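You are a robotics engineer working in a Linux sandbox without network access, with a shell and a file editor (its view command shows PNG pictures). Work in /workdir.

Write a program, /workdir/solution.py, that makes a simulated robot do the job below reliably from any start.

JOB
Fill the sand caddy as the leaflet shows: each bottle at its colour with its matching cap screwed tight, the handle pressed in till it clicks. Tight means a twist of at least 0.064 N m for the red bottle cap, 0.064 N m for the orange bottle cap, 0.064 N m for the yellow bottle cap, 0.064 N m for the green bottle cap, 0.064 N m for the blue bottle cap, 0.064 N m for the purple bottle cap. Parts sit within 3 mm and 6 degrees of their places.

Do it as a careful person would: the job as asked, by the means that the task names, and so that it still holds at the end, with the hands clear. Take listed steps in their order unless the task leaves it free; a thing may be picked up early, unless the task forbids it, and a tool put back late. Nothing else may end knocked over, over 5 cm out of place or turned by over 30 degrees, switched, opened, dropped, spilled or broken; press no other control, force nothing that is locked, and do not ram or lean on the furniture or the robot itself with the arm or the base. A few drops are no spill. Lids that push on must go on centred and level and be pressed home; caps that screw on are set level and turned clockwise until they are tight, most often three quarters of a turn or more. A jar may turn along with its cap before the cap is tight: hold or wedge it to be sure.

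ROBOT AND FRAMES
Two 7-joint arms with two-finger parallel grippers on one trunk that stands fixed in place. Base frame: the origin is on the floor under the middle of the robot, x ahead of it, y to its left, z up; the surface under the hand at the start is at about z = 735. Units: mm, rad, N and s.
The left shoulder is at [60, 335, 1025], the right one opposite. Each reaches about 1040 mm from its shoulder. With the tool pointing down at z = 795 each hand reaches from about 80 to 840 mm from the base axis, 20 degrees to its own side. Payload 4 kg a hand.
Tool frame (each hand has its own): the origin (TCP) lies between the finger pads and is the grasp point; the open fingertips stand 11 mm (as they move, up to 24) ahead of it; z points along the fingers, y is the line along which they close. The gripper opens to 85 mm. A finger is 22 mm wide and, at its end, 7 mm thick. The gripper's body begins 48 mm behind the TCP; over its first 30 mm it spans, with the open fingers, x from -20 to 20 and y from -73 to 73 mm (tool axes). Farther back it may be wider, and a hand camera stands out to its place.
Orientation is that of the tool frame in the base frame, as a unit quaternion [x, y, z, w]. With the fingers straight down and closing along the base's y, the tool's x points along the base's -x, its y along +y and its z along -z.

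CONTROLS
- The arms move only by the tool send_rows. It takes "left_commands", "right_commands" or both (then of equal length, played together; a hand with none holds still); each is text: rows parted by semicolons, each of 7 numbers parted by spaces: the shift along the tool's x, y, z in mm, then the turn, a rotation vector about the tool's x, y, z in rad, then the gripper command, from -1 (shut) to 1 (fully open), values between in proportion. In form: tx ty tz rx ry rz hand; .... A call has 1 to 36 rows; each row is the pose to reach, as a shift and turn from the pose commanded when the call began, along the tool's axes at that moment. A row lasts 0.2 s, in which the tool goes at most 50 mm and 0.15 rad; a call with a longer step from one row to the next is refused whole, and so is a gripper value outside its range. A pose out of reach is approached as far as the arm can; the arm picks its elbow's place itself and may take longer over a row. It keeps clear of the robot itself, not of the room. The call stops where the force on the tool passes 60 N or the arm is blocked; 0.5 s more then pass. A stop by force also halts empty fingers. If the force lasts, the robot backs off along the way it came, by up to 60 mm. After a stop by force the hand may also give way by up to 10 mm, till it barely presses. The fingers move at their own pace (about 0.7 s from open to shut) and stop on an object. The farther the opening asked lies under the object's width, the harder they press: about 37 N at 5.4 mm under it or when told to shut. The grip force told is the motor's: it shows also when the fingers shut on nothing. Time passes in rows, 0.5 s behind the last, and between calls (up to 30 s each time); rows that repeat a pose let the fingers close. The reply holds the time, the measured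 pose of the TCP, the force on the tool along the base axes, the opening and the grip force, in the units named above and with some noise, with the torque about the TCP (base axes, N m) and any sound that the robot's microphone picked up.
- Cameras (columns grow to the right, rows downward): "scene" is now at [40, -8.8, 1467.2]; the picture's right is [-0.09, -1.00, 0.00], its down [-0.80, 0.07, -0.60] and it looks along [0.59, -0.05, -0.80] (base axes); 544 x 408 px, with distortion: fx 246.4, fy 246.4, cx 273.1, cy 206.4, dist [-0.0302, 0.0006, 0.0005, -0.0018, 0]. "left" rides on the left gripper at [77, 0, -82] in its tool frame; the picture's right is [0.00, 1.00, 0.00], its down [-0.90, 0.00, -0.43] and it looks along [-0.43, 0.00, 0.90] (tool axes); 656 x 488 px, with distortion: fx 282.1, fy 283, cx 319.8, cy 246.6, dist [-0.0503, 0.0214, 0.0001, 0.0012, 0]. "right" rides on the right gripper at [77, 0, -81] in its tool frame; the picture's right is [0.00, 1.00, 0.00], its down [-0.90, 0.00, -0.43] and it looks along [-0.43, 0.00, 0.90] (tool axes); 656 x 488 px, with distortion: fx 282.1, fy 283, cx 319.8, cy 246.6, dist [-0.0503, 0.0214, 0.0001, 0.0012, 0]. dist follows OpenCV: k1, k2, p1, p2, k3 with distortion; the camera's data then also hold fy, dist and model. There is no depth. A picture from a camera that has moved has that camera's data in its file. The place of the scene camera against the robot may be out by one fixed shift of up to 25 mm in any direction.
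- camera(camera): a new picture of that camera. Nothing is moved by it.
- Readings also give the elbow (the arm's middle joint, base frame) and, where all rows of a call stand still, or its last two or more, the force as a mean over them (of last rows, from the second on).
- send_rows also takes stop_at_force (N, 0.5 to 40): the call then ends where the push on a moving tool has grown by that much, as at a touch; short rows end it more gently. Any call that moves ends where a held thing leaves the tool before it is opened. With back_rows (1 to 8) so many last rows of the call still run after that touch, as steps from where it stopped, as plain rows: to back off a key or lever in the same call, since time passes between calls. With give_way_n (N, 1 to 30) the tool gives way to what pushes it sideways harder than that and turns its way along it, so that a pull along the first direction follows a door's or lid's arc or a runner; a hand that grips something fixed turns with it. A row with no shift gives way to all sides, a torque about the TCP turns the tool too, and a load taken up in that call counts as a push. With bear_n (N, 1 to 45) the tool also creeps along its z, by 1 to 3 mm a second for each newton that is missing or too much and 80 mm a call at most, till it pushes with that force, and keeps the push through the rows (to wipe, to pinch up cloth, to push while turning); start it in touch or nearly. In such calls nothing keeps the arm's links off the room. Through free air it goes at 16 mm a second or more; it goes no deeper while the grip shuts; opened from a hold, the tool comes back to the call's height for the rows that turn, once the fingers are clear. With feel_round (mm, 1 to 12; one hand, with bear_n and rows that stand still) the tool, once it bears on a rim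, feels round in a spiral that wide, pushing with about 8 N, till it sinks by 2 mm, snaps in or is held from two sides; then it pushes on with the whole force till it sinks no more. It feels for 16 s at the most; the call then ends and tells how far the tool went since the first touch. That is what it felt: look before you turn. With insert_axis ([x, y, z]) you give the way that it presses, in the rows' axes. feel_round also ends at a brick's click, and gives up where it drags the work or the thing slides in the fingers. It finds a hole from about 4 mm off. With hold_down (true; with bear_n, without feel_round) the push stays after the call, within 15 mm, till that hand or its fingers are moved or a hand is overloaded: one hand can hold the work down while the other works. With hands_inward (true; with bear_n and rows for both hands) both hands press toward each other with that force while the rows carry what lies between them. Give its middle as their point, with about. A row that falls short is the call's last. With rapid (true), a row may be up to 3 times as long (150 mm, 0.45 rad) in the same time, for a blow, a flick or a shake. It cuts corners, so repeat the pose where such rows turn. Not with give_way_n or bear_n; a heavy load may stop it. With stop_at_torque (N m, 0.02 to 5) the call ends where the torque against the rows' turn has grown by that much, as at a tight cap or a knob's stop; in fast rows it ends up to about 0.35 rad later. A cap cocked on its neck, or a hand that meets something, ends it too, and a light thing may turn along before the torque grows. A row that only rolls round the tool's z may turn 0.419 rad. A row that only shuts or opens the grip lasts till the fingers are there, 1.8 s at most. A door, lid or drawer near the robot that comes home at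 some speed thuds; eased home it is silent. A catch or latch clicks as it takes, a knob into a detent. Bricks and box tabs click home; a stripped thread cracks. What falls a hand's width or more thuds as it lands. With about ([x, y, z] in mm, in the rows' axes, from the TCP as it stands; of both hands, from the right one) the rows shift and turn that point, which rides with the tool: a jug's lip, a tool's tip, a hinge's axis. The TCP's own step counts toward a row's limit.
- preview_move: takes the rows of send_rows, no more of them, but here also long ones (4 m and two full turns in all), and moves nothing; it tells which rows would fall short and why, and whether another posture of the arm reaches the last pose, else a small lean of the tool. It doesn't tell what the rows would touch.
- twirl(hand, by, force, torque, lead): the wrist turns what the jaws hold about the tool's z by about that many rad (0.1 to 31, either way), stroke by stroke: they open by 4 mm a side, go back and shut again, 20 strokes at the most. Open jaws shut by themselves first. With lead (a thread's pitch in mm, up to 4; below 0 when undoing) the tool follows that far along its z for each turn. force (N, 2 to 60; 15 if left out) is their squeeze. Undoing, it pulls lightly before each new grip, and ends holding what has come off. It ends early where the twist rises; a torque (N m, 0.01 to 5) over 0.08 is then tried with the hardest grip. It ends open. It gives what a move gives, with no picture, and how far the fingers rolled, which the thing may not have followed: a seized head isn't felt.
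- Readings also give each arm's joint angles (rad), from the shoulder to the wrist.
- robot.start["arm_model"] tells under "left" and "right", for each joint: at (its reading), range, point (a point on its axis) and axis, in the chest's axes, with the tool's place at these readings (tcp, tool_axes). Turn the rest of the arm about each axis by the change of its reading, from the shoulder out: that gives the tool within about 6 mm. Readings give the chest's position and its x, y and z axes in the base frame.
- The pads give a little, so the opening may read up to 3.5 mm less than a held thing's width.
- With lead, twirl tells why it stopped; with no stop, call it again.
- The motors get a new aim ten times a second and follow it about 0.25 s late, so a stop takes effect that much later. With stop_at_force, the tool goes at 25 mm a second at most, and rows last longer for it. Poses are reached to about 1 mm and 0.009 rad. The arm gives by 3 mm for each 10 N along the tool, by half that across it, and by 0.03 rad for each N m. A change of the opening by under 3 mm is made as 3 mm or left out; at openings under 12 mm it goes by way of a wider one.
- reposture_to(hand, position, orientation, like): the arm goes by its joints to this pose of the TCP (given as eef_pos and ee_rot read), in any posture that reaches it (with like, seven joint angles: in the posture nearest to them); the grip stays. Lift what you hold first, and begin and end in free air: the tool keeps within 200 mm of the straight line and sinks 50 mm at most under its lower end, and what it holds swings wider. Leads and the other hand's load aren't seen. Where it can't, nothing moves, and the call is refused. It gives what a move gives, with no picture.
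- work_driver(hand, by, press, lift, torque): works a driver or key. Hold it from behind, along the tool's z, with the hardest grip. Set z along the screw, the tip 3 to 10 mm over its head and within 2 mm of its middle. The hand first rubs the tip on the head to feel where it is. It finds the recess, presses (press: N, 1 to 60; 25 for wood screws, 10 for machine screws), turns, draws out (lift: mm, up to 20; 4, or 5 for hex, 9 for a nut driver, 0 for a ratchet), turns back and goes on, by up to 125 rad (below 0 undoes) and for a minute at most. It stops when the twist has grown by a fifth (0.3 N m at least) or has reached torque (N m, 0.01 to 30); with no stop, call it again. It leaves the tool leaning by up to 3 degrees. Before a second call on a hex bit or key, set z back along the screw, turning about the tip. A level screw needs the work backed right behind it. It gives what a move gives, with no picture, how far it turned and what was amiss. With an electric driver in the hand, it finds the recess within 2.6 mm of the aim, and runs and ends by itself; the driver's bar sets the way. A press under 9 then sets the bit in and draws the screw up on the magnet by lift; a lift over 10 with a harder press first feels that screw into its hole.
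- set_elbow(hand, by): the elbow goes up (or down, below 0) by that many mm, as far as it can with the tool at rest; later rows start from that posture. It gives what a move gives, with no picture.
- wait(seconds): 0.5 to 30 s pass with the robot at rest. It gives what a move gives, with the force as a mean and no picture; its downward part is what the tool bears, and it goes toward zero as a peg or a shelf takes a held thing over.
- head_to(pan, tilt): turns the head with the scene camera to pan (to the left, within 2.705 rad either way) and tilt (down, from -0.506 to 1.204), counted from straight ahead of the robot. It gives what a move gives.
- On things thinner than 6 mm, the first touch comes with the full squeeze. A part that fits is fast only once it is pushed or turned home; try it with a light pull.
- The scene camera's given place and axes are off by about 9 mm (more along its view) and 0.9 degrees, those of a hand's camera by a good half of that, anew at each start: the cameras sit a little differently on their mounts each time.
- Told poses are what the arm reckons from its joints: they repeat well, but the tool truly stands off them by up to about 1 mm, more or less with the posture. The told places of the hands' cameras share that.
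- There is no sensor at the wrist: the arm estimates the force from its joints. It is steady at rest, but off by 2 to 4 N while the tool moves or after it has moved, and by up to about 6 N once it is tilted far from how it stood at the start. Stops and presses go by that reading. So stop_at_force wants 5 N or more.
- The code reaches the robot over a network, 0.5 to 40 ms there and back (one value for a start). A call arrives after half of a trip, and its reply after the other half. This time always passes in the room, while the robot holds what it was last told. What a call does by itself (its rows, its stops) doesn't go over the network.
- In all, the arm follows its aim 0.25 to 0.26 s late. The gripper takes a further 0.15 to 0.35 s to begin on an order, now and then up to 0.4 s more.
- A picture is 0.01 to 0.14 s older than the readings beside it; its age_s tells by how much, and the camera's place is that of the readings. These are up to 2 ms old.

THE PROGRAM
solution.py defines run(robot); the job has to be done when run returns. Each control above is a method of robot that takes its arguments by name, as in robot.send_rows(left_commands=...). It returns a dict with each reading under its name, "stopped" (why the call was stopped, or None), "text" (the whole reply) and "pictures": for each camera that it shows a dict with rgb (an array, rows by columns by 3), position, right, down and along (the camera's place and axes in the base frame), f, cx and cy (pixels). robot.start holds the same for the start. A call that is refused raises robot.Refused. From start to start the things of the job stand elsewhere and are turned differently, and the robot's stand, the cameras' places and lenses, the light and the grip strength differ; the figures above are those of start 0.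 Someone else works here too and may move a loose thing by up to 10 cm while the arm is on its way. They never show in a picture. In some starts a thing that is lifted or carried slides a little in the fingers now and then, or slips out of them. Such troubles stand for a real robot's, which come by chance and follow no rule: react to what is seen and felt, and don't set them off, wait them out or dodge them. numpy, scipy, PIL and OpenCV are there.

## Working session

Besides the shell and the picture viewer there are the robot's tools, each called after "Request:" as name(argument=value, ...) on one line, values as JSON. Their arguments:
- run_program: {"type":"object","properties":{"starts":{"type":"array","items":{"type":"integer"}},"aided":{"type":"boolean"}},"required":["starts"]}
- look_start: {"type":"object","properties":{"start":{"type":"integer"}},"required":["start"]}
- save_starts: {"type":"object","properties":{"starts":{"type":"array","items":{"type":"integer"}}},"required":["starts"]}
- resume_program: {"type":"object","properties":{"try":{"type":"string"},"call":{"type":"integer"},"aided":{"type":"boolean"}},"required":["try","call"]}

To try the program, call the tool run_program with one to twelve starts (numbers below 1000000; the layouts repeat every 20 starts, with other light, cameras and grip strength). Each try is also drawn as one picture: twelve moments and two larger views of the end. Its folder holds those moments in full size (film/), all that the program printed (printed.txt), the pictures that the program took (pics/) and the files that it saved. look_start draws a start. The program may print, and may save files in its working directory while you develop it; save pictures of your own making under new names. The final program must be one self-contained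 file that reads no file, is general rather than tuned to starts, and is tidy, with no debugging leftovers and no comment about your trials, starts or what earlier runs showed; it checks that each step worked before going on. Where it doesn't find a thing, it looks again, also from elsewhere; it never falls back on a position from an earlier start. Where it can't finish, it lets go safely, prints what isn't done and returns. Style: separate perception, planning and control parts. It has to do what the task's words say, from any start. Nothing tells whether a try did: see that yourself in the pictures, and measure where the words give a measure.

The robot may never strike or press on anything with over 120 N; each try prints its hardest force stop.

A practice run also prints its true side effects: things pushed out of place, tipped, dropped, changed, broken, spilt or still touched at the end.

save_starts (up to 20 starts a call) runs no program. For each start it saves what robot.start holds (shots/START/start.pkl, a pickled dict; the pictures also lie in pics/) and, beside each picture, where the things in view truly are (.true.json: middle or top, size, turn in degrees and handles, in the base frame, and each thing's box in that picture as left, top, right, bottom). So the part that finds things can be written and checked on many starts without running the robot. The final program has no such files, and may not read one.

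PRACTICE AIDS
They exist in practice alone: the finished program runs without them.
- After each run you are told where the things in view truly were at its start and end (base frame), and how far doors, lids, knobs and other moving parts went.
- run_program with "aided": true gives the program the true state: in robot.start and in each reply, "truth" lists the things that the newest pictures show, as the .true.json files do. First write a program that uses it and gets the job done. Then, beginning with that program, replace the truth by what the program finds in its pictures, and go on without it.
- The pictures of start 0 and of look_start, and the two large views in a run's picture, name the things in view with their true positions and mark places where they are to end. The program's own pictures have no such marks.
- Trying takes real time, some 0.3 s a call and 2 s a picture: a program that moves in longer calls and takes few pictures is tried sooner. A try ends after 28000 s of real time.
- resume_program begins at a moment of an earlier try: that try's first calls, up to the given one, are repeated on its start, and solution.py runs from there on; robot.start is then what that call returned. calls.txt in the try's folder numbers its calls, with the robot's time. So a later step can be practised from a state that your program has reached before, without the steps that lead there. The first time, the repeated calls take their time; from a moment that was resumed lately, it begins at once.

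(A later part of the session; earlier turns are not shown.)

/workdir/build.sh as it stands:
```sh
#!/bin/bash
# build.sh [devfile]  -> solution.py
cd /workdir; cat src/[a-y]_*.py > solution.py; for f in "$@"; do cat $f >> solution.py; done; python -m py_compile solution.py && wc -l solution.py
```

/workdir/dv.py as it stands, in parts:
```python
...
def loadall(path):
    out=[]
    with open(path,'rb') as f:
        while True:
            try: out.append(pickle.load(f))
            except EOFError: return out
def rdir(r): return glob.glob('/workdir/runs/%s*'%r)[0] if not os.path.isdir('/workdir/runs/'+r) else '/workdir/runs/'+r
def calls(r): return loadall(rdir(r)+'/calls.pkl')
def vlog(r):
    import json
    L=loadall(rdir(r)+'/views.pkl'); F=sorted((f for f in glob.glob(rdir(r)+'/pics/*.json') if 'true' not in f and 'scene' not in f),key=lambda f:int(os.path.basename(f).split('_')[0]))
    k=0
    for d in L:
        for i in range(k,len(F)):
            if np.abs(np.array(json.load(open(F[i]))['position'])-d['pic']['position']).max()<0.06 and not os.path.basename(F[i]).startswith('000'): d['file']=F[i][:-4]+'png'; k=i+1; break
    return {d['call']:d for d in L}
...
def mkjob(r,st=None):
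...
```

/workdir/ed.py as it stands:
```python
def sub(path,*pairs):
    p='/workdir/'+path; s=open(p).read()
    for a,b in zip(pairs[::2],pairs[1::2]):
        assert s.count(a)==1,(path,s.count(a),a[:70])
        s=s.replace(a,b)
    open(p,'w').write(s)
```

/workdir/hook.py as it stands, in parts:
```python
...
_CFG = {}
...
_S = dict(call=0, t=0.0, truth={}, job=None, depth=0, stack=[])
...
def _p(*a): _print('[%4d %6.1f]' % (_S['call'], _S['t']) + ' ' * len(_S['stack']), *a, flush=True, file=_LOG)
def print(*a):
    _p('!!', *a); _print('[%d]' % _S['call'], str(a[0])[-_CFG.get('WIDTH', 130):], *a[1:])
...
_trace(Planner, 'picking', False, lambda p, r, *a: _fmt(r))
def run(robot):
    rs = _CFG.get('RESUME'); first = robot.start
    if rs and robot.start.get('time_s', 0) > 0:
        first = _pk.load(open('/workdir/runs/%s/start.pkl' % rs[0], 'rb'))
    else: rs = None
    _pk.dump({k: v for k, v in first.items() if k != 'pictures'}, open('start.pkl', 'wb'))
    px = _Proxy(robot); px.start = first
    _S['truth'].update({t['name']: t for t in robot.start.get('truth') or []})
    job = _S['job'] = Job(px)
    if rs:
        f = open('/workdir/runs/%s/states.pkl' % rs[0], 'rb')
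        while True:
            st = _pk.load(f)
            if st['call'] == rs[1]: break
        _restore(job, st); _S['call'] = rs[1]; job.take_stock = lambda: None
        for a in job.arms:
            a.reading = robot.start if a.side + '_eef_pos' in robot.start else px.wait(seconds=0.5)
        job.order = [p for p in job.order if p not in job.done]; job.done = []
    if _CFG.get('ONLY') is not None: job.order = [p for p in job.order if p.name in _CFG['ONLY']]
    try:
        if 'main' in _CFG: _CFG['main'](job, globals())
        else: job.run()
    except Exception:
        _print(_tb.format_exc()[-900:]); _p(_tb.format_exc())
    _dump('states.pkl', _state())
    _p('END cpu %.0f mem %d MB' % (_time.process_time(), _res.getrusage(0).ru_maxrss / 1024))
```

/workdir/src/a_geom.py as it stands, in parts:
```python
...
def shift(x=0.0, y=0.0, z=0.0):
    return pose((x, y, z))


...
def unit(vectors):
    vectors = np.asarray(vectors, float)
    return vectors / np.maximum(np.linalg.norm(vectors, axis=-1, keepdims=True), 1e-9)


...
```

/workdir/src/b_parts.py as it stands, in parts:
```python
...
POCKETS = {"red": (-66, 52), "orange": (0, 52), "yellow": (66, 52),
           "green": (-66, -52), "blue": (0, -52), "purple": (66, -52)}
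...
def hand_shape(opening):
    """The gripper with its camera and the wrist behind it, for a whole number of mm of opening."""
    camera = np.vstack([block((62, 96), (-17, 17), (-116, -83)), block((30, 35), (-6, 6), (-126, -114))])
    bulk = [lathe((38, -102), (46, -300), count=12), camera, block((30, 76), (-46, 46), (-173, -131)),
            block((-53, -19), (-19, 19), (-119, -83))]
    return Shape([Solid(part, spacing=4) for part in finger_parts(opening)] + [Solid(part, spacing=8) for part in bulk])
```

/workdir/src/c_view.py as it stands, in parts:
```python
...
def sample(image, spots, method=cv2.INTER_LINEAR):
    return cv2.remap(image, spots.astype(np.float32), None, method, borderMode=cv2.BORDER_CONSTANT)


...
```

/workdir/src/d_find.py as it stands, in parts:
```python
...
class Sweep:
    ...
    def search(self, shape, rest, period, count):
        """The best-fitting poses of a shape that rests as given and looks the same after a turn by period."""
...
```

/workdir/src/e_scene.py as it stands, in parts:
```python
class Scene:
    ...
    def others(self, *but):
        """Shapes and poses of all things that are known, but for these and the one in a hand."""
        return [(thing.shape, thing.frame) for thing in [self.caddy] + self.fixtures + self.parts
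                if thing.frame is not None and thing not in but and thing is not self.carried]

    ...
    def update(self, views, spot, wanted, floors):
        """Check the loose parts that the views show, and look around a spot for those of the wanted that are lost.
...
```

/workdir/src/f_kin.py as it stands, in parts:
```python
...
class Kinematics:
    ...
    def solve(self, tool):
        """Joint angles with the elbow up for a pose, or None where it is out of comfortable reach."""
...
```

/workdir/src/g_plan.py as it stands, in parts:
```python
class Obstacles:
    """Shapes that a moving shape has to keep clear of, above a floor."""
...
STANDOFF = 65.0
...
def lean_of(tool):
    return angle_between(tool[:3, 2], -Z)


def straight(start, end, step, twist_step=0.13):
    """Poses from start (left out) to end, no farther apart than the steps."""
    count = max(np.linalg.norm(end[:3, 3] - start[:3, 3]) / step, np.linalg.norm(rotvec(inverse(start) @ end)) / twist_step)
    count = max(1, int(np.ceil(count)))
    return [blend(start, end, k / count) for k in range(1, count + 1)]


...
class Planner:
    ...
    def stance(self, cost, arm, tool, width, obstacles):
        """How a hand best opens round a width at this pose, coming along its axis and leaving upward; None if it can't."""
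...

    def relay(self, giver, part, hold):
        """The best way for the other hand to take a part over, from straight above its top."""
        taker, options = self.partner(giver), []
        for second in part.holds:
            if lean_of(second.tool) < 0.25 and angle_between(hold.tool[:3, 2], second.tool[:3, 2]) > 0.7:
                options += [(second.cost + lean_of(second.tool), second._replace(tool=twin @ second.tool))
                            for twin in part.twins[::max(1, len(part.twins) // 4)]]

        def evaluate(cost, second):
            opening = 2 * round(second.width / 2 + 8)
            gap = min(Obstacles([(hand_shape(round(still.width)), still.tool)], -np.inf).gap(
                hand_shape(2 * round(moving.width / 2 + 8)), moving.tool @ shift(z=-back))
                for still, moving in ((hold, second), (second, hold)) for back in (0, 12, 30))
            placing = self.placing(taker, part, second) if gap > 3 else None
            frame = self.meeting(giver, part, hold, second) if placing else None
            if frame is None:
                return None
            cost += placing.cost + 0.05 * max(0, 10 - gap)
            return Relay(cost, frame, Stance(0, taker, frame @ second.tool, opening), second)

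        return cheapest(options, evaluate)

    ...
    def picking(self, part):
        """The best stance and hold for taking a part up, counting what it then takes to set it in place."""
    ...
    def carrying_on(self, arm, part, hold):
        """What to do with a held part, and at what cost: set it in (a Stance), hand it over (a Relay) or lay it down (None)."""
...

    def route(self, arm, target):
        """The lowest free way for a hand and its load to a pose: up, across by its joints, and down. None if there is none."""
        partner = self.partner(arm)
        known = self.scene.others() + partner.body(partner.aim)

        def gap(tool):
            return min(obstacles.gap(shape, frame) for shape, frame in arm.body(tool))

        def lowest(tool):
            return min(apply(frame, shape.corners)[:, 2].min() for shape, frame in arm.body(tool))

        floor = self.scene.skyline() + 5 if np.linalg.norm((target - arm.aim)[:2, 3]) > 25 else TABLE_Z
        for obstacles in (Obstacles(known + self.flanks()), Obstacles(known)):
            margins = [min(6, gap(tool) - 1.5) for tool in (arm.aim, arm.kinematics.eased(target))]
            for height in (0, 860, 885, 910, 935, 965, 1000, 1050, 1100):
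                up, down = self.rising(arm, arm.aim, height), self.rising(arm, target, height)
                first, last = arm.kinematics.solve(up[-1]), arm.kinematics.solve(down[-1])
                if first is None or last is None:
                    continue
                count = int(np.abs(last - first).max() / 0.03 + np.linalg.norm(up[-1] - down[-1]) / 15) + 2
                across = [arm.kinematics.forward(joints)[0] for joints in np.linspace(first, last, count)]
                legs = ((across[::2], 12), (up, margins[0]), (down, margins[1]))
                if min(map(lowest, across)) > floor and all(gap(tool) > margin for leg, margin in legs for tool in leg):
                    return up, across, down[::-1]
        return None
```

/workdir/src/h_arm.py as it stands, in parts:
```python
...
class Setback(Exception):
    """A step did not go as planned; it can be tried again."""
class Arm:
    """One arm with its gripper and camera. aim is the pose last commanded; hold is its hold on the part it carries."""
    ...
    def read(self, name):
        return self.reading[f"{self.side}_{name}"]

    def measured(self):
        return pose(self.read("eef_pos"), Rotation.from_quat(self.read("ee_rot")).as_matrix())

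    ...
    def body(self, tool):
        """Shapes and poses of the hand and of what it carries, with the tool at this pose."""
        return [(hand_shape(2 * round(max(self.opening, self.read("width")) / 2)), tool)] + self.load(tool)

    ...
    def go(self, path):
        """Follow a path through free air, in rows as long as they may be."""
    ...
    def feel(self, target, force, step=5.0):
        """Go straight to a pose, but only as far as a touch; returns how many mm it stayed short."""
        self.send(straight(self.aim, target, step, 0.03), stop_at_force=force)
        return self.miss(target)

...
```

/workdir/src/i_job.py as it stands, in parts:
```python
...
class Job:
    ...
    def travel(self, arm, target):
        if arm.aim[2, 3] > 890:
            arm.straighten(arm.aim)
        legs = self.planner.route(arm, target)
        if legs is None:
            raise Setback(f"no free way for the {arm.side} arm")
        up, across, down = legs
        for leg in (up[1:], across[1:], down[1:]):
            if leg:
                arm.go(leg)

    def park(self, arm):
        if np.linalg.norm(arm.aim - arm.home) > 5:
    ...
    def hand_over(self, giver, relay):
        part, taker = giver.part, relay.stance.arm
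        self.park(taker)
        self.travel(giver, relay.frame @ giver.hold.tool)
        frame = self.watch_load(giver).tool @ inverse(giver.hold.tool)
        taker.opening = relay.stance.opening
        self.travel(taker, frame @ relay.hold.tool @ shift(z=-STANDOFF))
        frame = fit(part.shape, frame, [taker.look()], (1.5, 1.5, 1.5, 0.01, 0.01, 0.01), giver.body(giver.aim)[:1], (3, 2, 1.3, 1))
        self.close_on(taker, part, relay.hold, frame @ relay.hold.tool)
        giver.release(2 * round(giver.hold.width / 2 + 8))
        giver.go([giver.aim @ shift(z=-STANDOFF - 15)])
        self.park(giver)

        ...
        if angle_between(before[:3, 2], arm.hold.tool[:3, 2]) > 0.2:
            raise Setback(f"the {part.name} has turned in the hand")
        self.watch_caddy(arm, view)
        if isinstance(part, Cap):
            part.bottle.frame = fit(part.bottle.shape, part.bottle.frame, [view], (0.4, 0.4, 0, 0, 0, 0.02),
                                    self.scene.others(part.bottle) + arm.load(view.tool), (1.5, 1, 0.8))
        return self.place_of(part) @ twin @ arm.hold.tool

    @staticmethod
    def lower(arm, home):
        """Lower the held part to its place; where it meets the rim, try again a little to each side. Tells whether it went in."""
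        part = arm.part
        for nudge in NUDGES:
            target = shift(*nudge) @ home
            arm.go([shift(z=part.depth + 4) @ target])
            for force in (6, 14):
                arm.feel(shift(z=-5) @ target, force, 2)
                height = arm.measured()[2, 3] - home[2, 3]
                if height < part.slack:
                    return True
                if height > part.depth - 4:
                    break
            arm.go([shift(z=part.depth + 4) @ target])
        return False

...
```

View /workdir/v/a.png

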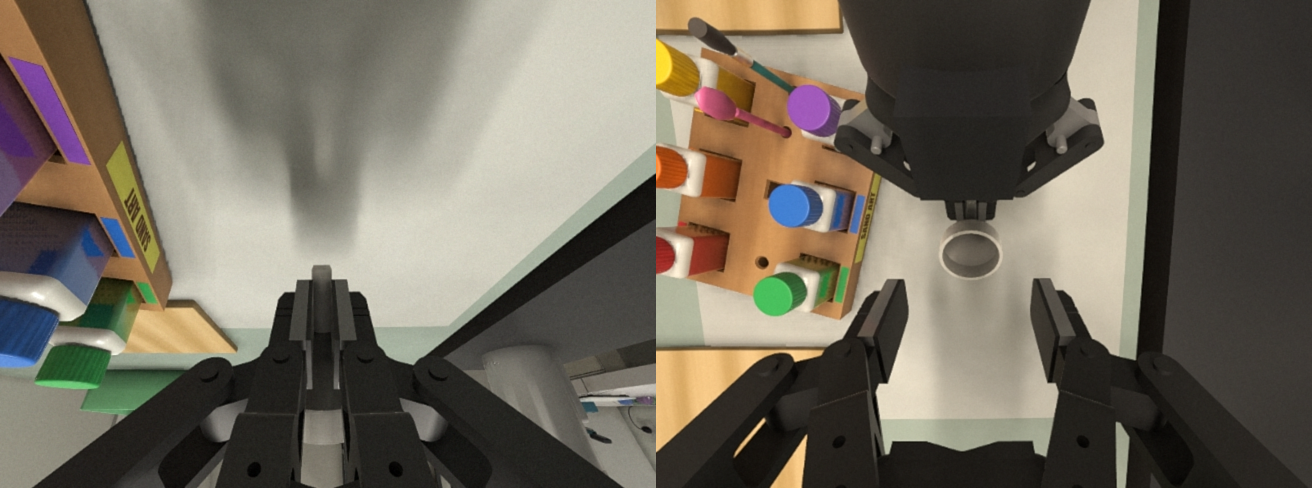

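```bash
cd /workdir && python - <<'E'
from ed import sub
sub('src/g_plan.py','''    def relay(self, giver, part, hold):
''','''    @staticmethod
    def parting(first, second):
        """The least gap between two hands that have these holds on one part, while either comes or leaves."""
        return min(Obstacles([(hand_shape(round(still.width)), still.tool)], -np.inf).gap(
            hand_shape(2 * round(moving.width / 2 + 8)), moving.tool @ shift(z=-back))
            for still, moving in ((first, second), (second, first)) for back in range(0, 81, 16))

    def relay(self, giver, part, hold):
''','''            gap = min(Obstacles([(hand_shape(round(still.width)), still.tool)], -np.inf).gap(
                hand_shape(2 * round(moving.width / 2 + 8)), moving.tool @ shift(z=-back))
                for still, moving in ((hold, second), (second, hold)) for back in (0, 12, 30))
            placing = self.placing(taker, part, second) if gap > 3 else None
''','''            gap = self.parting(hold, second)
            placing = self.placing(taker, part, second) if gap > 4 else None
''','''            cost += placing.cost + 0.05 * max(0, 10 - gap)
''','''            cost += placing.cost + 0.04 * max(0, 16 - gap)
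''','''    def route(self, arm, target):
''','''    def way_out(self, arm):
        """A pose near by to which a hand that is hemmed in can go straight and have more room; None if there is none."""
        partner = self.partner(arm)
        obstacles = Obstacles(self.scene.others() + partner.body(partner.aim))

        def gap(tool):
            return min(obstacles.gap(shape, frame, 40) for shape, frame in arm.body(tool))

        ways = [-arm.aim[:3, 2]] + [unit(way) for way in itertools.product((-1, 0, 1), (-1, 0, 1), (0, 1)) if any(way)]
        now, options = gap(arm.aim), []
        for way in ways:
            path = straight(arm.aim, shift(*70 * way) @ arm.aim, 7)
            gaps = [gap(tool) for tool in path]
            if min(gaps) > min(4, now - 0.5) and gaps[-1] > now + 3 and arm.kinematics.solve(path[-1]) is not None:
                options.append((-sum(gaps), path[-1]))
        return min(options, key=lambda option: option[0])[1] if options else None

    def route(self, arm, target):
''')
sub('src/i_job.py','''        if legs is None:
            raise Setback(f"no free way for the {arm.side} arm")
''','''        if legs is None:
            roomier = self.planner.way_out(arm)
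            if roomier is not None:
                arm.feel(roomier, 10, 10)
                legs = self.planner.route(arm, target)
        if legs is None:
            raise Setback(f"no free way for the {arm.side} arm")
''','''        taker.opening = relay.stance.opening
''','''        if self.planner.parting(giver.hold, relay.hold) < 3.5:
            return
        taker.opening = relay.stance.opening
''','''        giver.go([giver.aim @ shift(z=-STANDOFF - 15)])
''','''        giver.feel(giver.aim @ shift(z=-STANDOFF - 15), 10, 10)
''')
E
cat > q1.py <<'E'
exec(open('dv.py').read())
r='017_start99'
S=loadall(rdir(r)+'/states.pkl'); st=[s for s in S if s['call']==404][0]
j=mkjob(r,st); C={c['call']:c for c in calls(r)}
for a in j.arms: a.reading=C[404]['reply']; a.aim=a.measured()
t0=time.time(); w=j.planner.way_out(j.arms[1]); print(w[:3,3]-j.arms[1].aim[:3,3],time.time()-t0)
j.arms[1].aim=w; print(j.planner.route(j.arms[1],j.arms[1].home) is not None)
for rr,c in ((r,386),('017_start97',None)):
    S=loadall(rdir(rr)+'/states.pkl')
    st=[s for s in S if 'spoon' in s['done']][0]; j=mkjob(rr,st); f=j.by['funnel']
    t0=time.time(); stn,h=j.planner.picking(f); c,step=j.planner.carrying_on(stn.arm,f,h)
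    print(stn.cost,h.tool[:3,3],np.degrees(lean_of(h.tool)),c,type(step).__name__,j.planner.parting(h,step.hold),step.hold.tool[:3,0],h.tool[:3,0],time.time()-t0)
j=mkjob(r,vlog(r)[399]['state']); f=j.by['funnel']; a=j.arms[1]; c,step=j.planner.carrying_on(a,f,a.hold); print(c,type(step).__name__,j.planner.parting(a.hold,step.hold))
E
OMP_NUM_THREADS=1 python q1.py; for s in 91 81 94; do grep -B6 -A9 '!! Trying' runs/017_start$s/log.txt | grep -v "track ->" | cut -c1-140; echo; done | head -90
```

```text
[  0. -70.   0.] 0.41886329650878906
True
1.0579724451878956 [-17.32   0.    28.  ] 59.99999999999999 1.3796546328344237 Relay 6.517826496660241 [-1.  0.  0.] [-0.5   0.   -0.87] 1.7032465934753418
0.49973504427769216 [14.  0. 57.] 90.0 1.3132590154781743 Relay 8.294750946010364 [-0. -1.  0.] [-0.  0.  1.] 2.477433443069458
1.4036989196206833 Relay 5.916719327005442
[ 191  479.8]  pick yellow cap
[ 191  479.8]   picking -> (<right [ 682.  -304.7  771. ] lean0 o46 c0.0> <hold [ 0.  0. 27.] lean0 w29>)
[ 194  484.7]   close_on right yellow cap <hold [ 0.  0. 27.] lean0 w29> [ 682.4 -304.2  771. ]
[ 196  487.9]       ~ send_rows stopped in row 9 (right hand): touch 
[ 196  487.9]    feel -> short 18.6 f [-1.8 -0.5 -1.3]
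[ 197  489.0] !! Trying to put in the yellow cap: the fingers met something on the way to the yellow cap.
[ 197  489.0] install yellow cap
[ 197  489.0]  pick yellow cap
[ 209  510.1]   survey -> [ 682.4 -304.2  744. ] hints () cpu2.5
[ 209  510.1]   picking -> (<right [ 682.2 -304.2  771. ] lean0 o46 c0.0> <hold [ 0.  0. 27.] lean0 w29>)
[ 212  516.3]   close_on right yellow cap <hold [ 0.  0. 27.] lean0 w29> [ 682.2 -304.5  771. ]
[ 214  519.9]    feel -> short 0.8 f [-1.  -1.4  3.2]
[ 215  521.6]    grip -> width 28.9 force 34.5
[ 216  522.9]  set_in right <right [ 510.2 -156.5  836.4] lean0 o46 c0.2>

[ 394  988.8]   picking -> (<right [ 740.6 -439.7  767.9] lean0 o72 c0.5> <hold [  0.  14. 114.] lean90 w55>)
[ 397  994.2]   close_on right handle <hold [  0.  14. 114.] lean90 w55> [ 740.7 -439.5  768.4]
[ 399  998.3]    feel -> short 0.9 f [ 0.6 -0.5  0.5]
[ 400 1000.2]    grip -> width 55.9 force 27.8
[ 401 1001.5]     ~ send_rows stopped in row 4 (right hand): the held thing left the tool 
[ 401 1001.5] !! Trying to put in the handle: the handle left the right hand.
[ 403 1004.4] install handle
[ 403 1004.4]  pick handle
[ 410 1016.5]   survey -> [ 740.5 -439.9  798. ] hints () cpu5.7
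[ 410 1016.5]   picking -> (<right [ 740.1 -441.8  768.1] lean0 o72 c0.5> <hold [  0.  14. 114.] lean90 w55>)
[ 413 1026.7]   close_on right handle <hold [  0.  14. 114.] lean90 w55> [ 740.5 -441.2  768.6]
[ 415 1030.0]    feel -> short 0.6 f [0.3 0.1 0.7]
[ 416 1031.8]    grip -> width 55.9 force 27.7
[ 417 1033.2]  hand_over right <relay [360.  -43.6 766.4] <left [360.   44.8 854.8] lean45 o36 c0.0>>

[ 110  257.9]  inspect -> red bottle 0.78 [490.5 -56.5 780.5] t0.2 h176 err[0.5 0.5 0.5] t0 h86
[ 110  257.9] install orange bottle
[ 110  257.9]  pick orange bottle
[ 110  257.9]   picking -> (<left [514.3  55.  806. ] lean0 o52 c0.0> <hold [ 0.  0. 62.] lean0 w34>)
[ 112  259.6]   neighbours_stayed -> lost (green bottle)
[ 112  259.6] !! Trying to put in the orange bottle: something near the orange bottle has been moved.
[ 112  259.6] install orange bottle
[ 112  259.6]  pick orange bottle
[ 125  287.5]   survey -> [514.6  55.3 744. ] hints () cpu4.8
[ 125  287.5]   picking -> (<left [514.7  55.  806. ] lean0 o52 c0.0> <hold [ 0.  0. 62.] lean0 w34>)
[ 127  296.0]   close_on left orange bottle <hold [ 0.  0. 62.] lean0 w34> [514.7  55.2 806. ]
[ 129  299.3]    feel -> short 0.7 f [0.4 0.6 3.4]
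[ 130  301.1]    grip -> width 33.9 force 42.9
[ 131  302.4]  set_in left <left [ 485.9 -122.   804. ] lean0 o52 c0.1>
--
[ 415 1034.2]   close_on right funnel <hold [ 0.  0. 70.] lean0 w40> [ 669.7 -295.1  816. ]
[ 417 1037.8]    feel -> short 0.9 f [ 1.3 -2.   2.7]
[ 418 1039.4]    grip -> width 39.9 force 42.6
[ 419 1040.8]  set_in right <right [439.3 -52.7 811. ] lean0 o58 c0.0>
[ 421 1043.6]     ~ send_rows stopped in row 7 (right hand): the held thing left the tool {'heard': 'thud'}
[ 421 1043.6] !! Trying to put in the funnel: the funnel left the right hand.
[ 423 1046.2] install funnel
[ 423 1046.2]  pick funnel
[ 435 1071.4]   survey -> [ 536.3 -110.3  926.8] hints () cpu4.4
[ 435 1071.4]   picking -> (<right [ 592.4 -160.   805. ] lean0 o58 c0.0> <hold [ 0.  0. 70.] lean0 w40>)
[ 437 1078.2]   close_on right funnel <hold [ 0.  0. 70.] lean0 w40> [ 592.5 -160.   805. ]
[ 439 1081.5]    feel -> short 0.5 f [ 0.6 -0.7  1.9]
[ 440 1083.3]    grip -> width 38.8 force 42.6
[ 441 1084.8]  set_in right <right [439.3 -52.7 811. ] lean0 o58 c0.0>
```

```bash
cd /workdir && python - <<'E'
from ed import sub
sub('src/g_plan.py','''                options += [(second.cost + lean_of(second.tool), second._replace(tool=twin @ second.tool))
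                            for twin in part.twins[::max(1, len(part.twins) // 4)]]
''','''                for twin in part.twins[::max(1, len(part.twins) // 4)]:
                    tool = twin @ second.tool
                    camera_between = 1 - tool[:3, 0] @ hold.tool[:3, 2]
                    options.append((second.cost + lean_of(tool) + 0.1 * camera_between, second._replace(tool=tool)))
''')
sub('hook.py','''def run(robot):
    rs =''','''import random as _rnd, re as _re
_START = int(_re.search(r'start(\\d+)', _os.getcwd()).group(1)) if _re.search(r'start(\\d+)', _os.getcwd()) else 0
_R = _rnd.Random(_START); _DROPS = set()
_send = Arm.send
def _send2(self, path, **o):
    if self.part and self.part.name in _DROPS and _S['stack'][-1:] == ['set_in'] and len(path) > 3 and not o and np.linalg.norm((path[-1] - path[0])[:2, 3]) > 40:
        _DROPS.discard(self.part.name); k = _R.randrange(1, len(path)); _p('FORCED DROP', self.part.name, path[k][:3, 3])
        _send(self, path[:k]); w = self.opening; self.opening = min(85, self.hold.width + 9)
        try: return _send(self, [self.aim] * 3)
        finally: self.opening = w
    return _send(self, path, **o)
Arm.send = _send2
def run(robot):
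    _DROPS.update(_R.sample(['%s %s' % (c, k) for c in POCKETS for k in ('bottle', 'cap')], _CFG.get('DROPS', (0, 0))[0]) + _R.sample(['brush', 'spoon', 'funnel', 'handle'], _CFG.get('DROPS', (0, 0))[1]))
    rs =''')
E
echo "DROPS=(2,2)" > cfg.py; ./build.sh hook.py; cat > summ.py <<'E'
import sys,glob,re
for r in sorted(glob.glob('/workdir/runs/%s_start*'%sys.argv[1])):
    L=open(r+'/log.txt').read().split('\n'); print(r.split('/')[-1],L[-2][:60])
    last=None;n=0
    for l in L:
        if '!!' in l or 'FORCED' in l or 'Traceback' in l or 'REFUSED' in l:
            k=re.sub(r'^\[[^]]*\] *','',l)
            if k==last: n+=1; continue
            if n: print('      x%d'%(n+1))
            last=k;n=0; print('   ',l[1:5],k.replace('!! Trying to put in the ','')[:130])
E
```

```text
2217 solution.py
```

Request:
run_program(starts=[100,104,107,109,110,112,116,119], aided=true)

```text
start 100: the program ran to its end; ended at 2741 s after 1199 calls; force stops 0; side effects: none; picture: runs/018_start100/film.png
truly, at the start (base frame, mm): sand caddy middle [532.0, -5.0, 749.0], turned -3.0 degrees; red sand bottle middle [650.0, 264.0, 782.0], turned 33.0 degrees; orange sand bottle middle [517.0, 173.0, 782.0], turned -90.0 degrees; yellow sand bottle middle [572.0, 273.0, 782.0], turned -27.0 degrees; green sand bottle middle [696.0, 188.0, 782.0], turned -5.0 degrees; blue sand bottle middle [504.0, 284.0, 782.0], turned 14.0 degrees; purple sand bottle middle [595.0, 173.0, 782.0], turned -90.0 degrees; white sand funnel middle [641.0, -202.0, 776.0], turned 167.0 degrees; pink sand spoon middle [670.0, -250.0, 797.0], turned -90.0 degrees; teal sand brush middle [670.0, -290.0, 799.0], turned -90.0 degrees; red bottle cap middle [516.0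, -247.0, 753.0], turned -86.0 degrees; orange bottle cap middle [581.0, -336.0, 753.0], turned -90.0 degrees; yellow bottle cap middle [536.0, -183.0, 753.0], turned -48.0 degrees; green bottle cap middle [483.0, -192.0, 753.0], turned 83.0 degrees; blue bottle cap middle [515.0, -336.0, 753.0], turned -90.0 degrees; purple bottle cap middle [581.0, -289.0, 753.0], turned 119.0 degrees
truly, at the end (base frame, mm): sand caddy middle [532.0, -4.0, 749.0], turned -4.0 degrees; red sand bottle middle [470.0, 52.0, 780.0], turned -4.0 degrees; orange sand bottle middle [535.0, 48.0, 780.0], turned -93.0 degrees; yellow sand bottle middle [601.0, 43.0, 780.0], turned -3.0 degrees; green sand bottle middle [462.0, -52.0, 780.0], turned -4.0 degrees; blue sand bottle middle [528.0, -56.0, 780.0], turned -4.0 degrees; purple sand bottle middle [594.0, -60.0, 780.0], turned -93.0 degrees; white sand funnel middle [466.0, 1.0, 773.0], turned -152.0 degrees; red bottle cap middle [470.0, 52.0, 812.0], turned -61.0 degrees; orange bottle cap middle [535.0, 48.0, 812.0], turned 11.0 degrees; yellow bottle cap middle [601.0, 43.0, 812.0], turned -57.0 degrees; green bottle cap middle [462.0, -52.0, 812.0], turned 26.0 degrees; blue bottle cap middle [528.0, -56.0, 812.0], turned -64.0 degrees; purple bottle cap middle [594.0, -60.0, 812.0], turned 147.0 degrees; carrying handle middle [532.0, -4.0, 807.0], turned 176.0 degrees; cap board middle [595.0, -270.0, 752.0], turned -90.0 degrees
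[90] Trying to put in the orange bottle: the orange bottle left the left hand.
[289] Trying to put in the orange bottle: the orange bottle is not to be seen.
[482] Trying to put in the orange bottle: the orange bottle is not to be seen.
[559] Trying to put in the orange bottle: the orange bottle was not where it had been.
[613] Trying to put in the orange bottle: the orange bottle was not where it had been.
[733] Trying to put in the orange bottle: the orange bottle did not go in.
[911] Trying to put in the green cap: the green cap left the right hand.
[993] Trying to put in the purple cap: the fingers missed the purple cap.
[1037] Trying to put in the brush: the brush left the right hand.
[1139] Trying to put in the handle: the handle left the left hand.
[1199] The caddy is filled.

start 104: the program ran to its end; ended at 1289 s after 518 calls; force stops 0; side effects: none; picture: runs/018_start104/film.png
truly, at the start (base frame, mm): sand caddy middle [552.0, -18.0, 749.0], turned -116.0 degrees; red sand bottle middle [687.0, 243.0, 782.0], turned -42.0 degrees; orange sand bottle middle [486.0, 198.0, 782.0], turned 127.0 degrees; yellow sand bottle middle [609.0, 261.0, 782.0], turned -108.0 degrees; green sand bottle middle [657.0, 176.0, 782.0], turned -90.0 degrees; blue sand bottle middle [491.0, 295.0, 782.0], turned 88.0 degrees; purple sand bottle middle [583.0, 151.0, 782.0], turned -14.0 degrees; white sand funnel middle [670.0, -196.0, 779.0], turned -90.0 degrees; pink sand spoon middle [670.0, -251.0, 797.0], turned -90.0 degrees; teal sand brush middle [670.0, -291.0, 799.0], turned -90.0 degrees; red bottle cap middle [515.0, -271.0, 753.0], turned -90.0 degrees; orange bottle cap middle [599.0, -369.0, 753.0], turned 160.0 degrees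; yellow bottle cap middle [581.0, -205.0, 753.0], turned -90.0 degrees; green bottle cap middle [485.0, -220.0, 753.0], turned -89.0 degrees; blue bottle cap middle [515.0, -337.0, 753.0], turned -90.0 degrees; purple bottle cap middle [569.0, -298.0, 753.0], turned 79.0 degrees
truly, at the end (base frame, mm): sand caddy middle [552.0, -18.0, 749.0], turned -116.0 degrees; red sand bottle middle [627.0, 18.0, 780.0], turned 156.0 degrees; orange sand bottle middle [598.0, -42.0, 780.0], turned 154.0 degrees; yellow sand bottle middle [569.0, -101.0, 780.0], turned -115.0 degrees; green sand bottle middle [534.0, 63.0, 780.0], turned -116.0 degrees; blue sand bottle middle [505.0, 4.0, 780.0], turned 66.0 degrees; purple sand bottle middle [476.0, -55.0, 780.0], turned -25.0 degrees; white sand funnel middle [670.0, -196.0, 779.0], turned -90.0 degrees; pink sand spoon middle [647.0, -237.0, 747.0], turned -6.0 degrees; teal sand brush middle [514.0, -95.0, 793.0], turned -146.0 degrees; red bottle cap middle [627.0, 18.0, 812.0], turned -54.0 degrees; orange bottle cap middle [598.0, -42.0, 812.0], turned 167.0 degrees; yellow bottle cap middle [569.0, -101.0, 812.0], turned -85.0 degrees; green bottle cap middle [534.0, 63.0, 812.0], turned -70.0 degrees; blue bottle cap middle [505.0, 4.0, 812.0], turned -54.0 degrees; purple bottle cap middle [476.0, -55.0, 812.0], turned 100.0 degrees
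[74] Trying to put in the red bottle: the red bottle left the left hand.
[188] Trying to put in the orange cap: the orange cap left the right hand.
[393] Trying to put in the spoon: the spoon left the right hand.
[406] Trying to put in the spoon: no way to get at the spoon.
[417] Trying to put in the spoon: no way to get at the spoon.
[428] Trying to put in the spoon: no way to get at the spoon.
[439] Trying to put in the spoon: no way to get at the spoon.
[450] Trying to put in the spoon: no way to get at the spoon.
[461] Trying to put in the spoon: no way to get at the spoon.
[472] Trying to put in the spoon: no way to get at the spoon.
[483] Trying to put in the spoon: no way to get at the spoon.
[494] Trying to put in the spoon: no way to get at the spoon.
[506] Trying to put in the spoon: no way to get at the spoon.
[517] Trying to put in the spoon: no way to get at the spoon.
[518] Gave up: could not put in the spoon.
[518] Not done: spoon, funnel, handle.

start 107: the program ran to its end; ended at 2643 s after 1058 calls; force stops 0; side effects: none; picture: runs/018_start107/film.png
truly, at the start (base frame, mm): sand caddy middle [575.0, 85.0, 749.0], turned -107.0 degrees; red sand bottle middle [673.0, 357.0, 782.0], turned -90.0 degrees; orange sand bottle middle [495.0, 294.0, 782.0], turned 140.0 degrees; yellow sand bottle middle [620.0, 397.0, 782.0], turned 146.0 degrees; green sand bottle middle [690.0, 249.0, 782.0], turned 79.0 degrees; blue sand bottle middle [492.0, 388.0, 782.0], turned 97.0 degrees; purple sand bottle middle [592.0, 300.0, 782.0], turned 65.0 degrees; white sand funnel middle [694.0, -95.0, 776.0], turned -179.0 degrees; pink sand spoon middle [670.0, -150.0, 797.0], turned -90.0 degrees; teal sand brush middle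 [670.0, -190.0, 799.0], turned -90.0 degrees; red bottle cap middle [515.0, -170.0, 753.0], turned -90.0 degrees; orange bottle cap middle [600.0, -261.0, 753.0], turned 144.0 degrees; yellow bottle cap middle [569.0, -91.0, 753.0], turned 103.0 degrees; green bottle cap middle [515.0, -104.0, 753.0], turned -90.0 degrees; blue bottle cap middle [515.0, -236.0, 753.0], turned -90.0 degrees; purple bottle cap middle [621.0, -157.0, 753.0], turned -137.0 degrees
truly, at the end (base frame, mm): sand caddy middle [476.0, 66.0, 749.0], turned -107.0 degrees; red sand bottle middle [544.0, 114.0, 780.0], turned -107.0 degrees; orange sand bottle middle [526.0, 51.0, 780.0], turned 163.0 degrees; yellow sand bottle middle [505.0, -12.0, 780.0], turned 163.0 degrees; green sand bottle middle [445.0, 144.0, 780.0], turned 75.0 degrees; blue sand bottle middle [425.0, 81.0, 780.0], turned 73.0 degrees; purple sand bottle middle [406.0, 18.0, 780.0], turned 73.0 degrees; white sand funnel middle [496.0, 130.0, 773.0], turned 178.0 degrees; pink sand spoon middle [459.0, 18.0, 792.0], turned -108.0 degrees; teal sand brush middle [450.0, -16.0, 793.0], turned -137.0 degrees; red bottle cap middle [544.0, 114.0, 812.0], turned -62.0 degrees; orange bottle cap middle [526.0, 51.0, 812.0], turned -119.0 degrees; yellow bottle cap middle [505.0, -12.0, 812.0], turned 116.0 degrees; green bottle cap middle [445.0, 144.0, 812.0], turned -61.0 degrees; blue bottle cap middle [425.0, 81.0, 812.0], turned -64.0 degrees; purple bottle cap middle [406.0, 18.0, 812.0], turned -109.0 degrees
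[179] Trying to put in the orange cap: the orange cap left the right hand.
[322] Trying to put in the blue cap: the blue cap left the right hand.
[407] Trying to put in the spoon: the spoon left the right hand.
[424] Trying to put in the spoon: the spoon was not where it had been.
[443] Trying to put in the spoon: the fingers missed the spoon.
[463] Trying to put in the spoon: the fingers missed the spoon.
[547] Trying to put in the handle: the handle left the right hand.
[627] Trying to put in the handle: no place to look from.
[653] Trying to put in the handle: no place to look from.
[730] Trying to put in the handle: no place to look from.
[757] Trying to put in the handle: no place to look from.
[782] Trying to put in the handle: no place to look from.
[844] Trying to put in the handle: no place to look from.
[906] Trying to put in the handle: no place to look from.
[932] Trying to put in the handle: no place to look from.
[957] Trying to put in the handle: no place to look from.
[981] Trying to put in the handle: no place to look from.
[1057] Trying to put in the handle: no place to look from.
[1058] Gave up: could not put in the handle.
[1058] Not done: handle.

start 109: the program ran to its end; ended at 1478 s after 637 calls; force stops 0; side effects: none; picture: runs/018_start109/film.png
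truly, at the start (base frame, mm): sand caddy middle [611.0, 38.0, 749.0], turned -159.0 degrees; red sand bottle middle [670.0, 333.0, 782.0], turned -32.0 degrees; orange sand bottle middle [485.0, 257.0, 782.0], turned 73.0 degrees; yellow sand bottle middle [589.0, 348.0, 782.0], turned 92.0 degrees; green sand bottle middle [669.0, 248.0, 782.0], turned 176.0 degrees; blue sand bottle middle [493.0, 349.0, 782.0], turned -1.0 degrees; purple sand bottle middle [582.0, 231.0, 782.0], turned -95.0 degrees; white sand funnel middle [625.0, -146.0, 776.0], turned -65.0 degrees; pink sand spoon middle [670.0, -200.0, 797.0], turned -90.0 degrees; teal sand brush middle [670.0, -240.0, 799.0], turned -90.0 degrees; red bottle cap middle [515.0, -220.0, 753.0], turned -90.0 degrees; orange bottle cap middle [605.0, -290.0, 753.0], turned -135.0 degrees; yellow bottle cap middle [625.0, -205.0, 753.0], turned -10.0 degrees; green bottle cap middle [515.0, -144.0, 753.0], turned -44.0 degrees; blue bottle cap middle [551.0, -303.0, 753.0], turned -163.0 degrees; purple bottle cap middle [581.0, -220.0, 753.0], turned -90.0 degrees
truly, at the end (base frame, mm): sand caddy middle [532.0, 18.0, 749.0], turned -160.0 degrees; red sand bottle middle [612.0, -8.0, 780.0], turned -70.0 degrees; orange sand bottle middle [550.0, -31.0, 780.0], turned 20.0 degrees; yellow sand bottle middle [488.0, -54.0, 780.0], turned 21.0 degrees; green sand bottle middle [575.0, 90.0, 780.0], turned 112.0 degrees; blue sand bottle middle [514.0, 66.0, 780.0], turned -70.0 degrees; purple sand bottle middle [451.0, 44.0, 780.0], turned -161.0 degrees; white sand funnel middle [594.0, 40.0, 773.0], turned 12.0 degrees; pink sand spoon middle [484.0, -1.0, 791.0], turned 20.0 degrees; teal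 sand brush middle [452.0, -12.0, 793.0], turned -145.0 degrees; red bottle cap middle [612.0, -8.0, 812.0], turned -64.0 degrees; orange bottle cap middle [550.0, -31.0, 812.0], turned 139.0 degrees; yellow bottle cap middle [488.0, -54.0, 812.0], turned -4.0 degrees; green bottle cap middle [575.0, 90.0, 812.0], turned -23.0 degrees; blue bottle cap middle [514.0, 66.0, 812.0], turned -113.0 degrees; purple bottle cap middle [451.0, 44.0, 812.0], turned -56.0 degrees
[139] Trying to put in the yellow bottle: the yellow bottle left the left hand.
[179] Trying to put in the red cap: the red cap left the right hand.
[225] Trying to put in the orange cap: the orange cap left the right hand.
[434] Trying to put in the spoon: the spoon left the right hand.
[526] Trying to put in the funnel: the funnel was not where it had been.
[580] Trying to put in the handle: the handle left the right hand.
[637] The caddy is filled.

start 110: the program ran to its end; ended at 1441 s after 594 calls; force stops 0; side effects: none; picture: runs/018_start110/film.png
truly, at the start (base frame, mm): sand caddy middle [566.0, -15.0, 749.0], turned -82.0 degrees; red sand bottle middle [682.0, 263.0, 782.0], turned -36.0 degrees; orange sand bottle middle [536.0, 143.0, 782.0], turned -66.0 degrees; yellow sand bottle middle [595.0, 257.0, 782.0], turned -90.0 degrees; green sand bottle middle [673.0, 173.0, 782.0], turned -90.0 degrees; blue sand bottle middle [485.0, 233.0, 782.0], turned 19.0 degrees; purple sand bottle middle [595.0, 173.0, 782.0], turned -90.0 degrees; white sand funnel middle [697.0, -172.0, 776.0], turned 99.0 degrees; pink sand spoon middle [670.0, -250.0, 797.0], turned -90.0 degrees; teal sand brush middle [670.0, -290.0, 799.0], turned -90.0 degrees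; red bottle cap middle [529.0, -272.0, 753.0], turned -134.0 degrees; orange bottle cap middle [597.0, -335.0, 753.0], turned -3.0 degrees; yellow bottle cap middle [607.0, -219.0, 753.0], turned 28.0 degrees; green bottle cap middle [532.0, -199.0, 753.0], turned 24.0 degrees; blue bottle cap middle [524.0, -346.0, 753.0], turned 17.0 degrees; purple bottle cap middle [630.0, -290.0, 753.0], turned -93.0 degrees
truly, at the end (base frame, mm): sand caddy middle [492.0, -43.0, 749.0], turned -83.0 degrees; red sand bottle middle [536.0, 28.0, 780.0], turned 8.0 degrees; orange sand bottle middle [544.0, -38.0, 780.0], turned -83.0 degrees; yellow sand bottle middle [551.0, -103.0, 780.0], turned -173.0 degrees; green sand bottle middle [433.0, 16.0, 780.0], turned 97.0 degrees; blue sand bottle middle [441.0, -49.0, 780.0], turned -84.0 degrees; purple sand bottle middle [448.0, -115.0, 780.0], turned -173.0 degrees; white sand funnel middle [697.0, -172.0, 776.0], turned 99.0 degrees; pink sand spoon middle [433.0, -71.0, 766.0], turned -83.0 degrees; teal sand brush middle [502.0, -129.0, 793.0], turned -158.0 degrees; red bottle cap middle [536.0, 28.0, 812.0], turned -97.0 degrees; orange bottle cap middle [544.0, -38.0, 812.0], turned -11.0 degrees; yellow bottle cap middle [551.0, -103.0, 812.0], turned 35.0 degrees; green bottle cap middle [433.0, 16.0, 812.0], turned 46.0 degrees; blue bottle cap middle [441.0, -49.0, 812.0], turned -171.0 degrees; purple bottle cap middle [448.0, -115.0, 812.0], turned -57.0 degrees
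[74] Trying to draw the caddy near: the fingers did not get a hold on the caddy.
[82] Trying to draw the caddy near: the caddy was not where it had been.
[239] Trying to put in the green bottle: the green bottle left the left hand.
[358] Trying to put in the blue cap: the blue cap left the right hand.
[460] Trying to put in the spoon: the spoon left the right hand.
[475] Trying to put in the spoon: no place to look from.
[488] Trying to put in the spoon: no place to look from.
[502] Trying to put in the spoon: no place to look from.
[515] Trying to put in the spoon: no way to get at the spoon.
[526] Trying to put in the spoon: no way to get at the spoon.
[537] Trying to put in the spoon: no place to look from.
[548] Trying to put in the spoon: no place to look from.
[559] Trying to put in the spoon: no place to look from.
[570] Trying to put in the spoon: no way to get at the spoon.
[582] Trying to put in the spoon: no place to look from.
[593] Trying to put in the spoon: no place to look from.
[594] Gave up: could not put in the spoon.
[594] Not done: spoon, funnel, handle.

start 112: the program ran to its end; ended at 1337 s after 571 calls; force stops 0; side effects: none; picture: runs/018_start112/film.png
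truly, at the start (base frame, mm): sand caddy middle [584.0, -20.0, 749.0], turned 114.0 degrees; red sand bottle middle [676.0, 263.0, 782.0], turned -90.0 degrees; orange sand bottle middle [500.0, 202.0, 782.0], turned 145.0 degrees; yellow sand bottle middle [598.0, 263.0, 782.0], turned -90.0 degrees; green sand bottle middle [676.0, 202.0, 782.0], turned 118.0 degrees; blue sand bottle middle [538.0, 286.0, 782.0], turned 35.0 degrees; purple sand bottle middle [570.0, 208.0, 782.0], turned -67.0 degrees; white sand funnel middle [670.0, -195.0, 779.0], turned -90.0 degrees; pink sand spoon middle [670.0, -250.0, 797.0], turned -90.0 degrees; teal sand brush middle [670.0, -290.0, 799.0], turned -90.0 degrees; red bottle cap middle [522.0, -251.0, 753.0], turned -68.0 degrees; orange bottle cap middle [619.0, -330.0, 753.0], turned -83.0 degrees; yellow bottle cap middle [599.0, -214.0, 753.0], turned 116.0 degrees; green bottle cap middle [514.0, -190.0, 753.0], turned 32.0 degrees; blue bottle cap middle [515.0, -336.0, 753.0], turned -90.0 degrees; purple bottle cap middle [623.0, -276.0, 753.0], turned -101.0 degrees
truly, at the end (base frame, mm): sand caddy middle [524.0, -20.0, 749.0], turned 114.0 degrees; red sand bottle middle [504.0, -101.0, 780.0], turned -65.0 degrees; orange sand bottle middle [476.0, -41.0, 780.0], turned 115.0 degrees; yellow sand bottle middle [449.0, 19.0, 780.0], turned -157.0 degrees; green sand bottle middle [599.0, -59.0, 780.0], turned 23.0 degrees; blue sand bottle middle [571.0, 1.0, 780.0], turned -66.0 degrees; purple sand bottle middle [544.0, 61.0, 780.0], turned -66.0 degrees; white sand funnel middle [551.0, -79.0, 773.0], turned 98.0 degrees; pink sand spoon middle [503.0, 28.0, 791.0], turned -65.0 degrees; teal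 sand brush middle [489.0, 59.0, 793.0], turned -126.0 degrees; red bottle cap middle [504.0, -101.0, 812.0], turned -58.0 degrees; orange bottle cap middle [476.0, -41.0, 812.0], turned -73.0 degrees; yellow bottle cap middle [449.0, 19.0, 812.0], turned 140.0 degrees; green bottle cap middle [599.0, -59.0, 812.0], turned -70.0 degrees; blue bottle cap middle [571.0, 1.0, 812.0], turned -50.0 degrees; purple bottle cap middle [544.0, 61.0, 812.0], turned -63.0 degrees
[256] Trying to put in the purple bottle: the purple bottle left the left hand.
[310] Trying to put in the green cap: the green cap left the right hand.
[455] Trying to put in the funnel: the funnel left the right hand.
[511] Trying to put in the handle: the handle left the left hand.
[571] The caddy is filled.

start 116: the program ran to its end; ended at 1520 s after 646 calls; force stops 0; side effects: none; picture: runs/018_start116/film.png
truly, at the start (base frame, mm): sand caddy middle [593.0, -9.0, 749.0], turned 95.0 degrees; red sand bottle middle [677.0, 245.0, 782.0], turned -53.0 degrees; orange sand bottle middle [497.0, 190.0, 782.0], turned 150.0 degrees; yellow sand bottle middle [579.0, 293.0, 782.0], turned -178.0 degrees; green sand bottle middle [672.0, 176.0, 782.0], turned 174.0 degrees; blue sand bottle middle [498.0, 254.0, 782.0], turned -44.0 degrees; purple sand bottle middle [566.0, 156.0, 782.0], turned -78.0 degrees; white sand funnel middle [646.0, -188.0, 776.0], turned 122.0 degrees; pink sand spoon middle [670.0, -250.0, 797.0], turned -90.0 degrees; teal sand brush middle [670.0, -290.0, 799.0], turned -90.0 degrees; red bottle cap middle [515.0, -270.0, 753.0], turned -90.0 degrees; orange bottle cap middle [581.0, -336.0, 753.0], turned -90.0 degrees; yellow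 bottle cap middle [581.0, -204.0, 753.0], turned -90.0 degrees; green bottle cap middle [489.0, -193.0, 753.0], turned -154.0 degrees; blue bottle cap middle [528.0, -352.0, 753.0], turned -168.0 degrees; purple bottle cap middle [608.0, -259.0, 753.0], turned 114.0 degrees
truly, at the end (base frame, mm): sand caddy middle [531.0, -8.0, 749.0], turned 94.0 degrees; red sand bottle middle [484.0, -77.0, 780.0], turned -86.0 degrees; orange sand bottle middle [479.0, -12.0, 780.0], turned -176.0 degrees; yellow sand bottle middle [475.0, 55.0, 780.0], turned -176.0 degrees; green sand bottle middle [587.0, -71.0, 780.0], turned -176.0 degrees; blue sand bottle middle [583.0, -5.0, 780.0], turned 4.0 degrees; purple sand bottle middle [579.0, 61.0, 780.0], turned -87.0 degrees; white sand funnel middle [626.0, -244.0, 757.0], turned 177.0 degrees; pink sand spoon middle [670.0, -250.0, 797.0], turned -90.0 degrees; teal sand brush middle [575.0, -47.0, 767.0], turned 121.0 degrees; red bottle cap middle [484.0, -77.0, 812.0], turned -72.0 degrees; orange bottle cap middle [479.0, -12.0, 812.0], turned -70.0 degrees; yellow bottle cap middle [475.0, 55.0, 812.0], turned 4.0 degrees; green bottle cap middle [587.0, -71.0, 812.0], turned -135.0 degrees; blue bottle cap middle [583.0, -5.0, 812.0], turned -118.0 degrees; purple bottle cap middle [579.0, 61.0, 812.0], turned -40.0 degrees
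[117] Trying to put in the orange bottle: the orange bottle left the left hand.
[212] Trying to put in the yellow cap: something near the yellow cap has been moved.
[280] Trying to put in the blue bottle: the blue bottle left the left hand.
[360] Trying to put in the blue cap: the blue cap left the right hand.
[406] Trying to put in the purple cap: the purple cap left the right hand.
[498] Trying to put in the brush: the brush left the right hand.
[513] Trying to put in the brush: no way to get at the brush.
[526] Trying to put in the brush: no way to get at the brush.
[539] Trying to put in the brush: no way to get at the brush.
[553] Trying to put in the brush: no way to get at the brush.
[566] Trying to put in the brush: no way to get at the brush.
[579] Trying to put in the brush: no way to get at the brush.
[592] Trying to put in the brush: no way to get at the brush.
[605] Trying to put in the brush: no way to get at the brush.
[619] Trying to put in the brush: no way to get at the brush.
[632] Trying to put in the brush: no way to get at the brush.
[645] Trying to put in the brush: no way to get at the brush.
[646] Gave up: could not put in the brush.
[646] Not done: brush, spoon, funnel, handle.

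start 119: the program ran to its end; ended at 1816 s after 784 calls; force stops 0; side effects: none; picture: runs/018_start119/film.png
truly, at the start (base frame, mm): sand caddy middle [534.0, -28.0, 749.0], turned -105.0 degrees; red sand bottle middle [673.0, 257.0, 782.0], turned -90.0 degrees; orange sand bottle middle [517.0, 173.0, 782.0], turned -90.0 degrees; yellow sand bottle middle [582.0, 283.0, 782.0], turned -33.0 degrees; green sand bottle middle [650.0, 176.0, 782.0], turned -93.0 degrees; blue sand bottle middle [489.0, 232.0, 782.0], turned -51.0 degrees; purple sand bottle middle [579.0, 214.0, 782.0], turned 171.0 degrees; white sand funnel middle [722.0, -218.0, 752.0], turned -47.0 degrees; pink sand spoon middle [670.0, -250.0, 797.0], turned -90.0 degrees; teal sand brush middle [670.0, -290.0, 799.0], turned -90.0 degrees; red bottle cap middle [515.0, -270.0, 753.0], turned -90.0 degrees; orange bottle cap middle [593.0, -349.0, 753.0], turned 134.0 degrees; yellow bottle cap middle [606.0, -226.0, 753.0], turned -112.0 degrees; green bottle cap middle [515.0, -204.0, 753.0], turned -90.0 degrees; blue bottle cap middle [515.0, -336.0, 753.0], turned -90.0 degrees; purple bottle cap middle [607.0, -289.0, 753.0], turned -25.0 degrees
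truly, at the end (base frame, mm): sand caddy middle [534.0, -28.0, 749.0], turned -105.0 degrees; red sand bottle middle [601.0, 22.0, 780.0], turned -106.0 degrees; orange sand bottle middle [584.0, -42.0, 780.0], turned -105.0 degrees; yellow sand bottle middle [566.0, -105.0, 780.0], turned -105.0 degrees; green sand bottle middle [500.0, 50.0, 780.0], turned -105.0 degrees; blue sand bottle middle [483.0, -14.0, 780.0], turned -16.0 degrees; purple sand bottle middle [466.0, -78.0, 780.0], turned 165.0 degrees; white sand funnel middle [551.0, 35.0, 773.0], turned 75.0 degrees; pink sand spoon middle [520.0, -78.0, 791.0], turned -108.0 degrees; teal sand brush middle [511.0, -110.0, 793.0], turned 11.0 degrees; red bottle cap middle [601.0, 22.0, 812.0], turned -76.0 degrees; orange bottle cap middle [584.0, -42.0, 812.0], turned 165.0 degrees; yellow bottle cap middle [566.0, -105.0, 812.0], turned -97.0 degrees; green bottle cap middle [500.0, 50.0, 812.0], turned -59.0 degrees; blue bottle cap middle [483.0, -14.0, 812.0], turned -61.0 degrees; purple bottle cap middle [466.0, -78.0, 812.0], turned 6.0 degrees
[89] Trying to put in the orange bottle: the orange bottle left the left hand.
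[129] Trying to put in the yellow bottle: the yellow bottle left the left hand.
[373] Trying to put in the brush: the brush left the right hand.
[467] Trying to put in the funnel: the fingers met something on the way to the funnel.
[531] Trying to put in the handle: the handle left the left hand.
[552] Trying to put in the handle: the fingers missed the handle.
[575] Trying to put in the handle: the fingers missed the handle.
[598] Trying to put in the handle: the fingers missed the handle.
[621] Trying to put in the handle: the fingers missed the handle.
[644] Trying to put in the handle: the fingers missed the handle.
[667] Trying to put in the handle: the fingers missed the handle.
[690] Trying to put in the handle: the fingers missed the handle.
[713] Trying to put in the handle: the fingers missed the handle.
[736] Trying to put in the handle: the fingers missed the handle.
[759] Trying to put in the handle: the fingers missed the handle.
[782] Trying to put in the handle: the fingers missed the handle.
[784] Gave up: could not put in the handle.
[784] Not done: handle.
```

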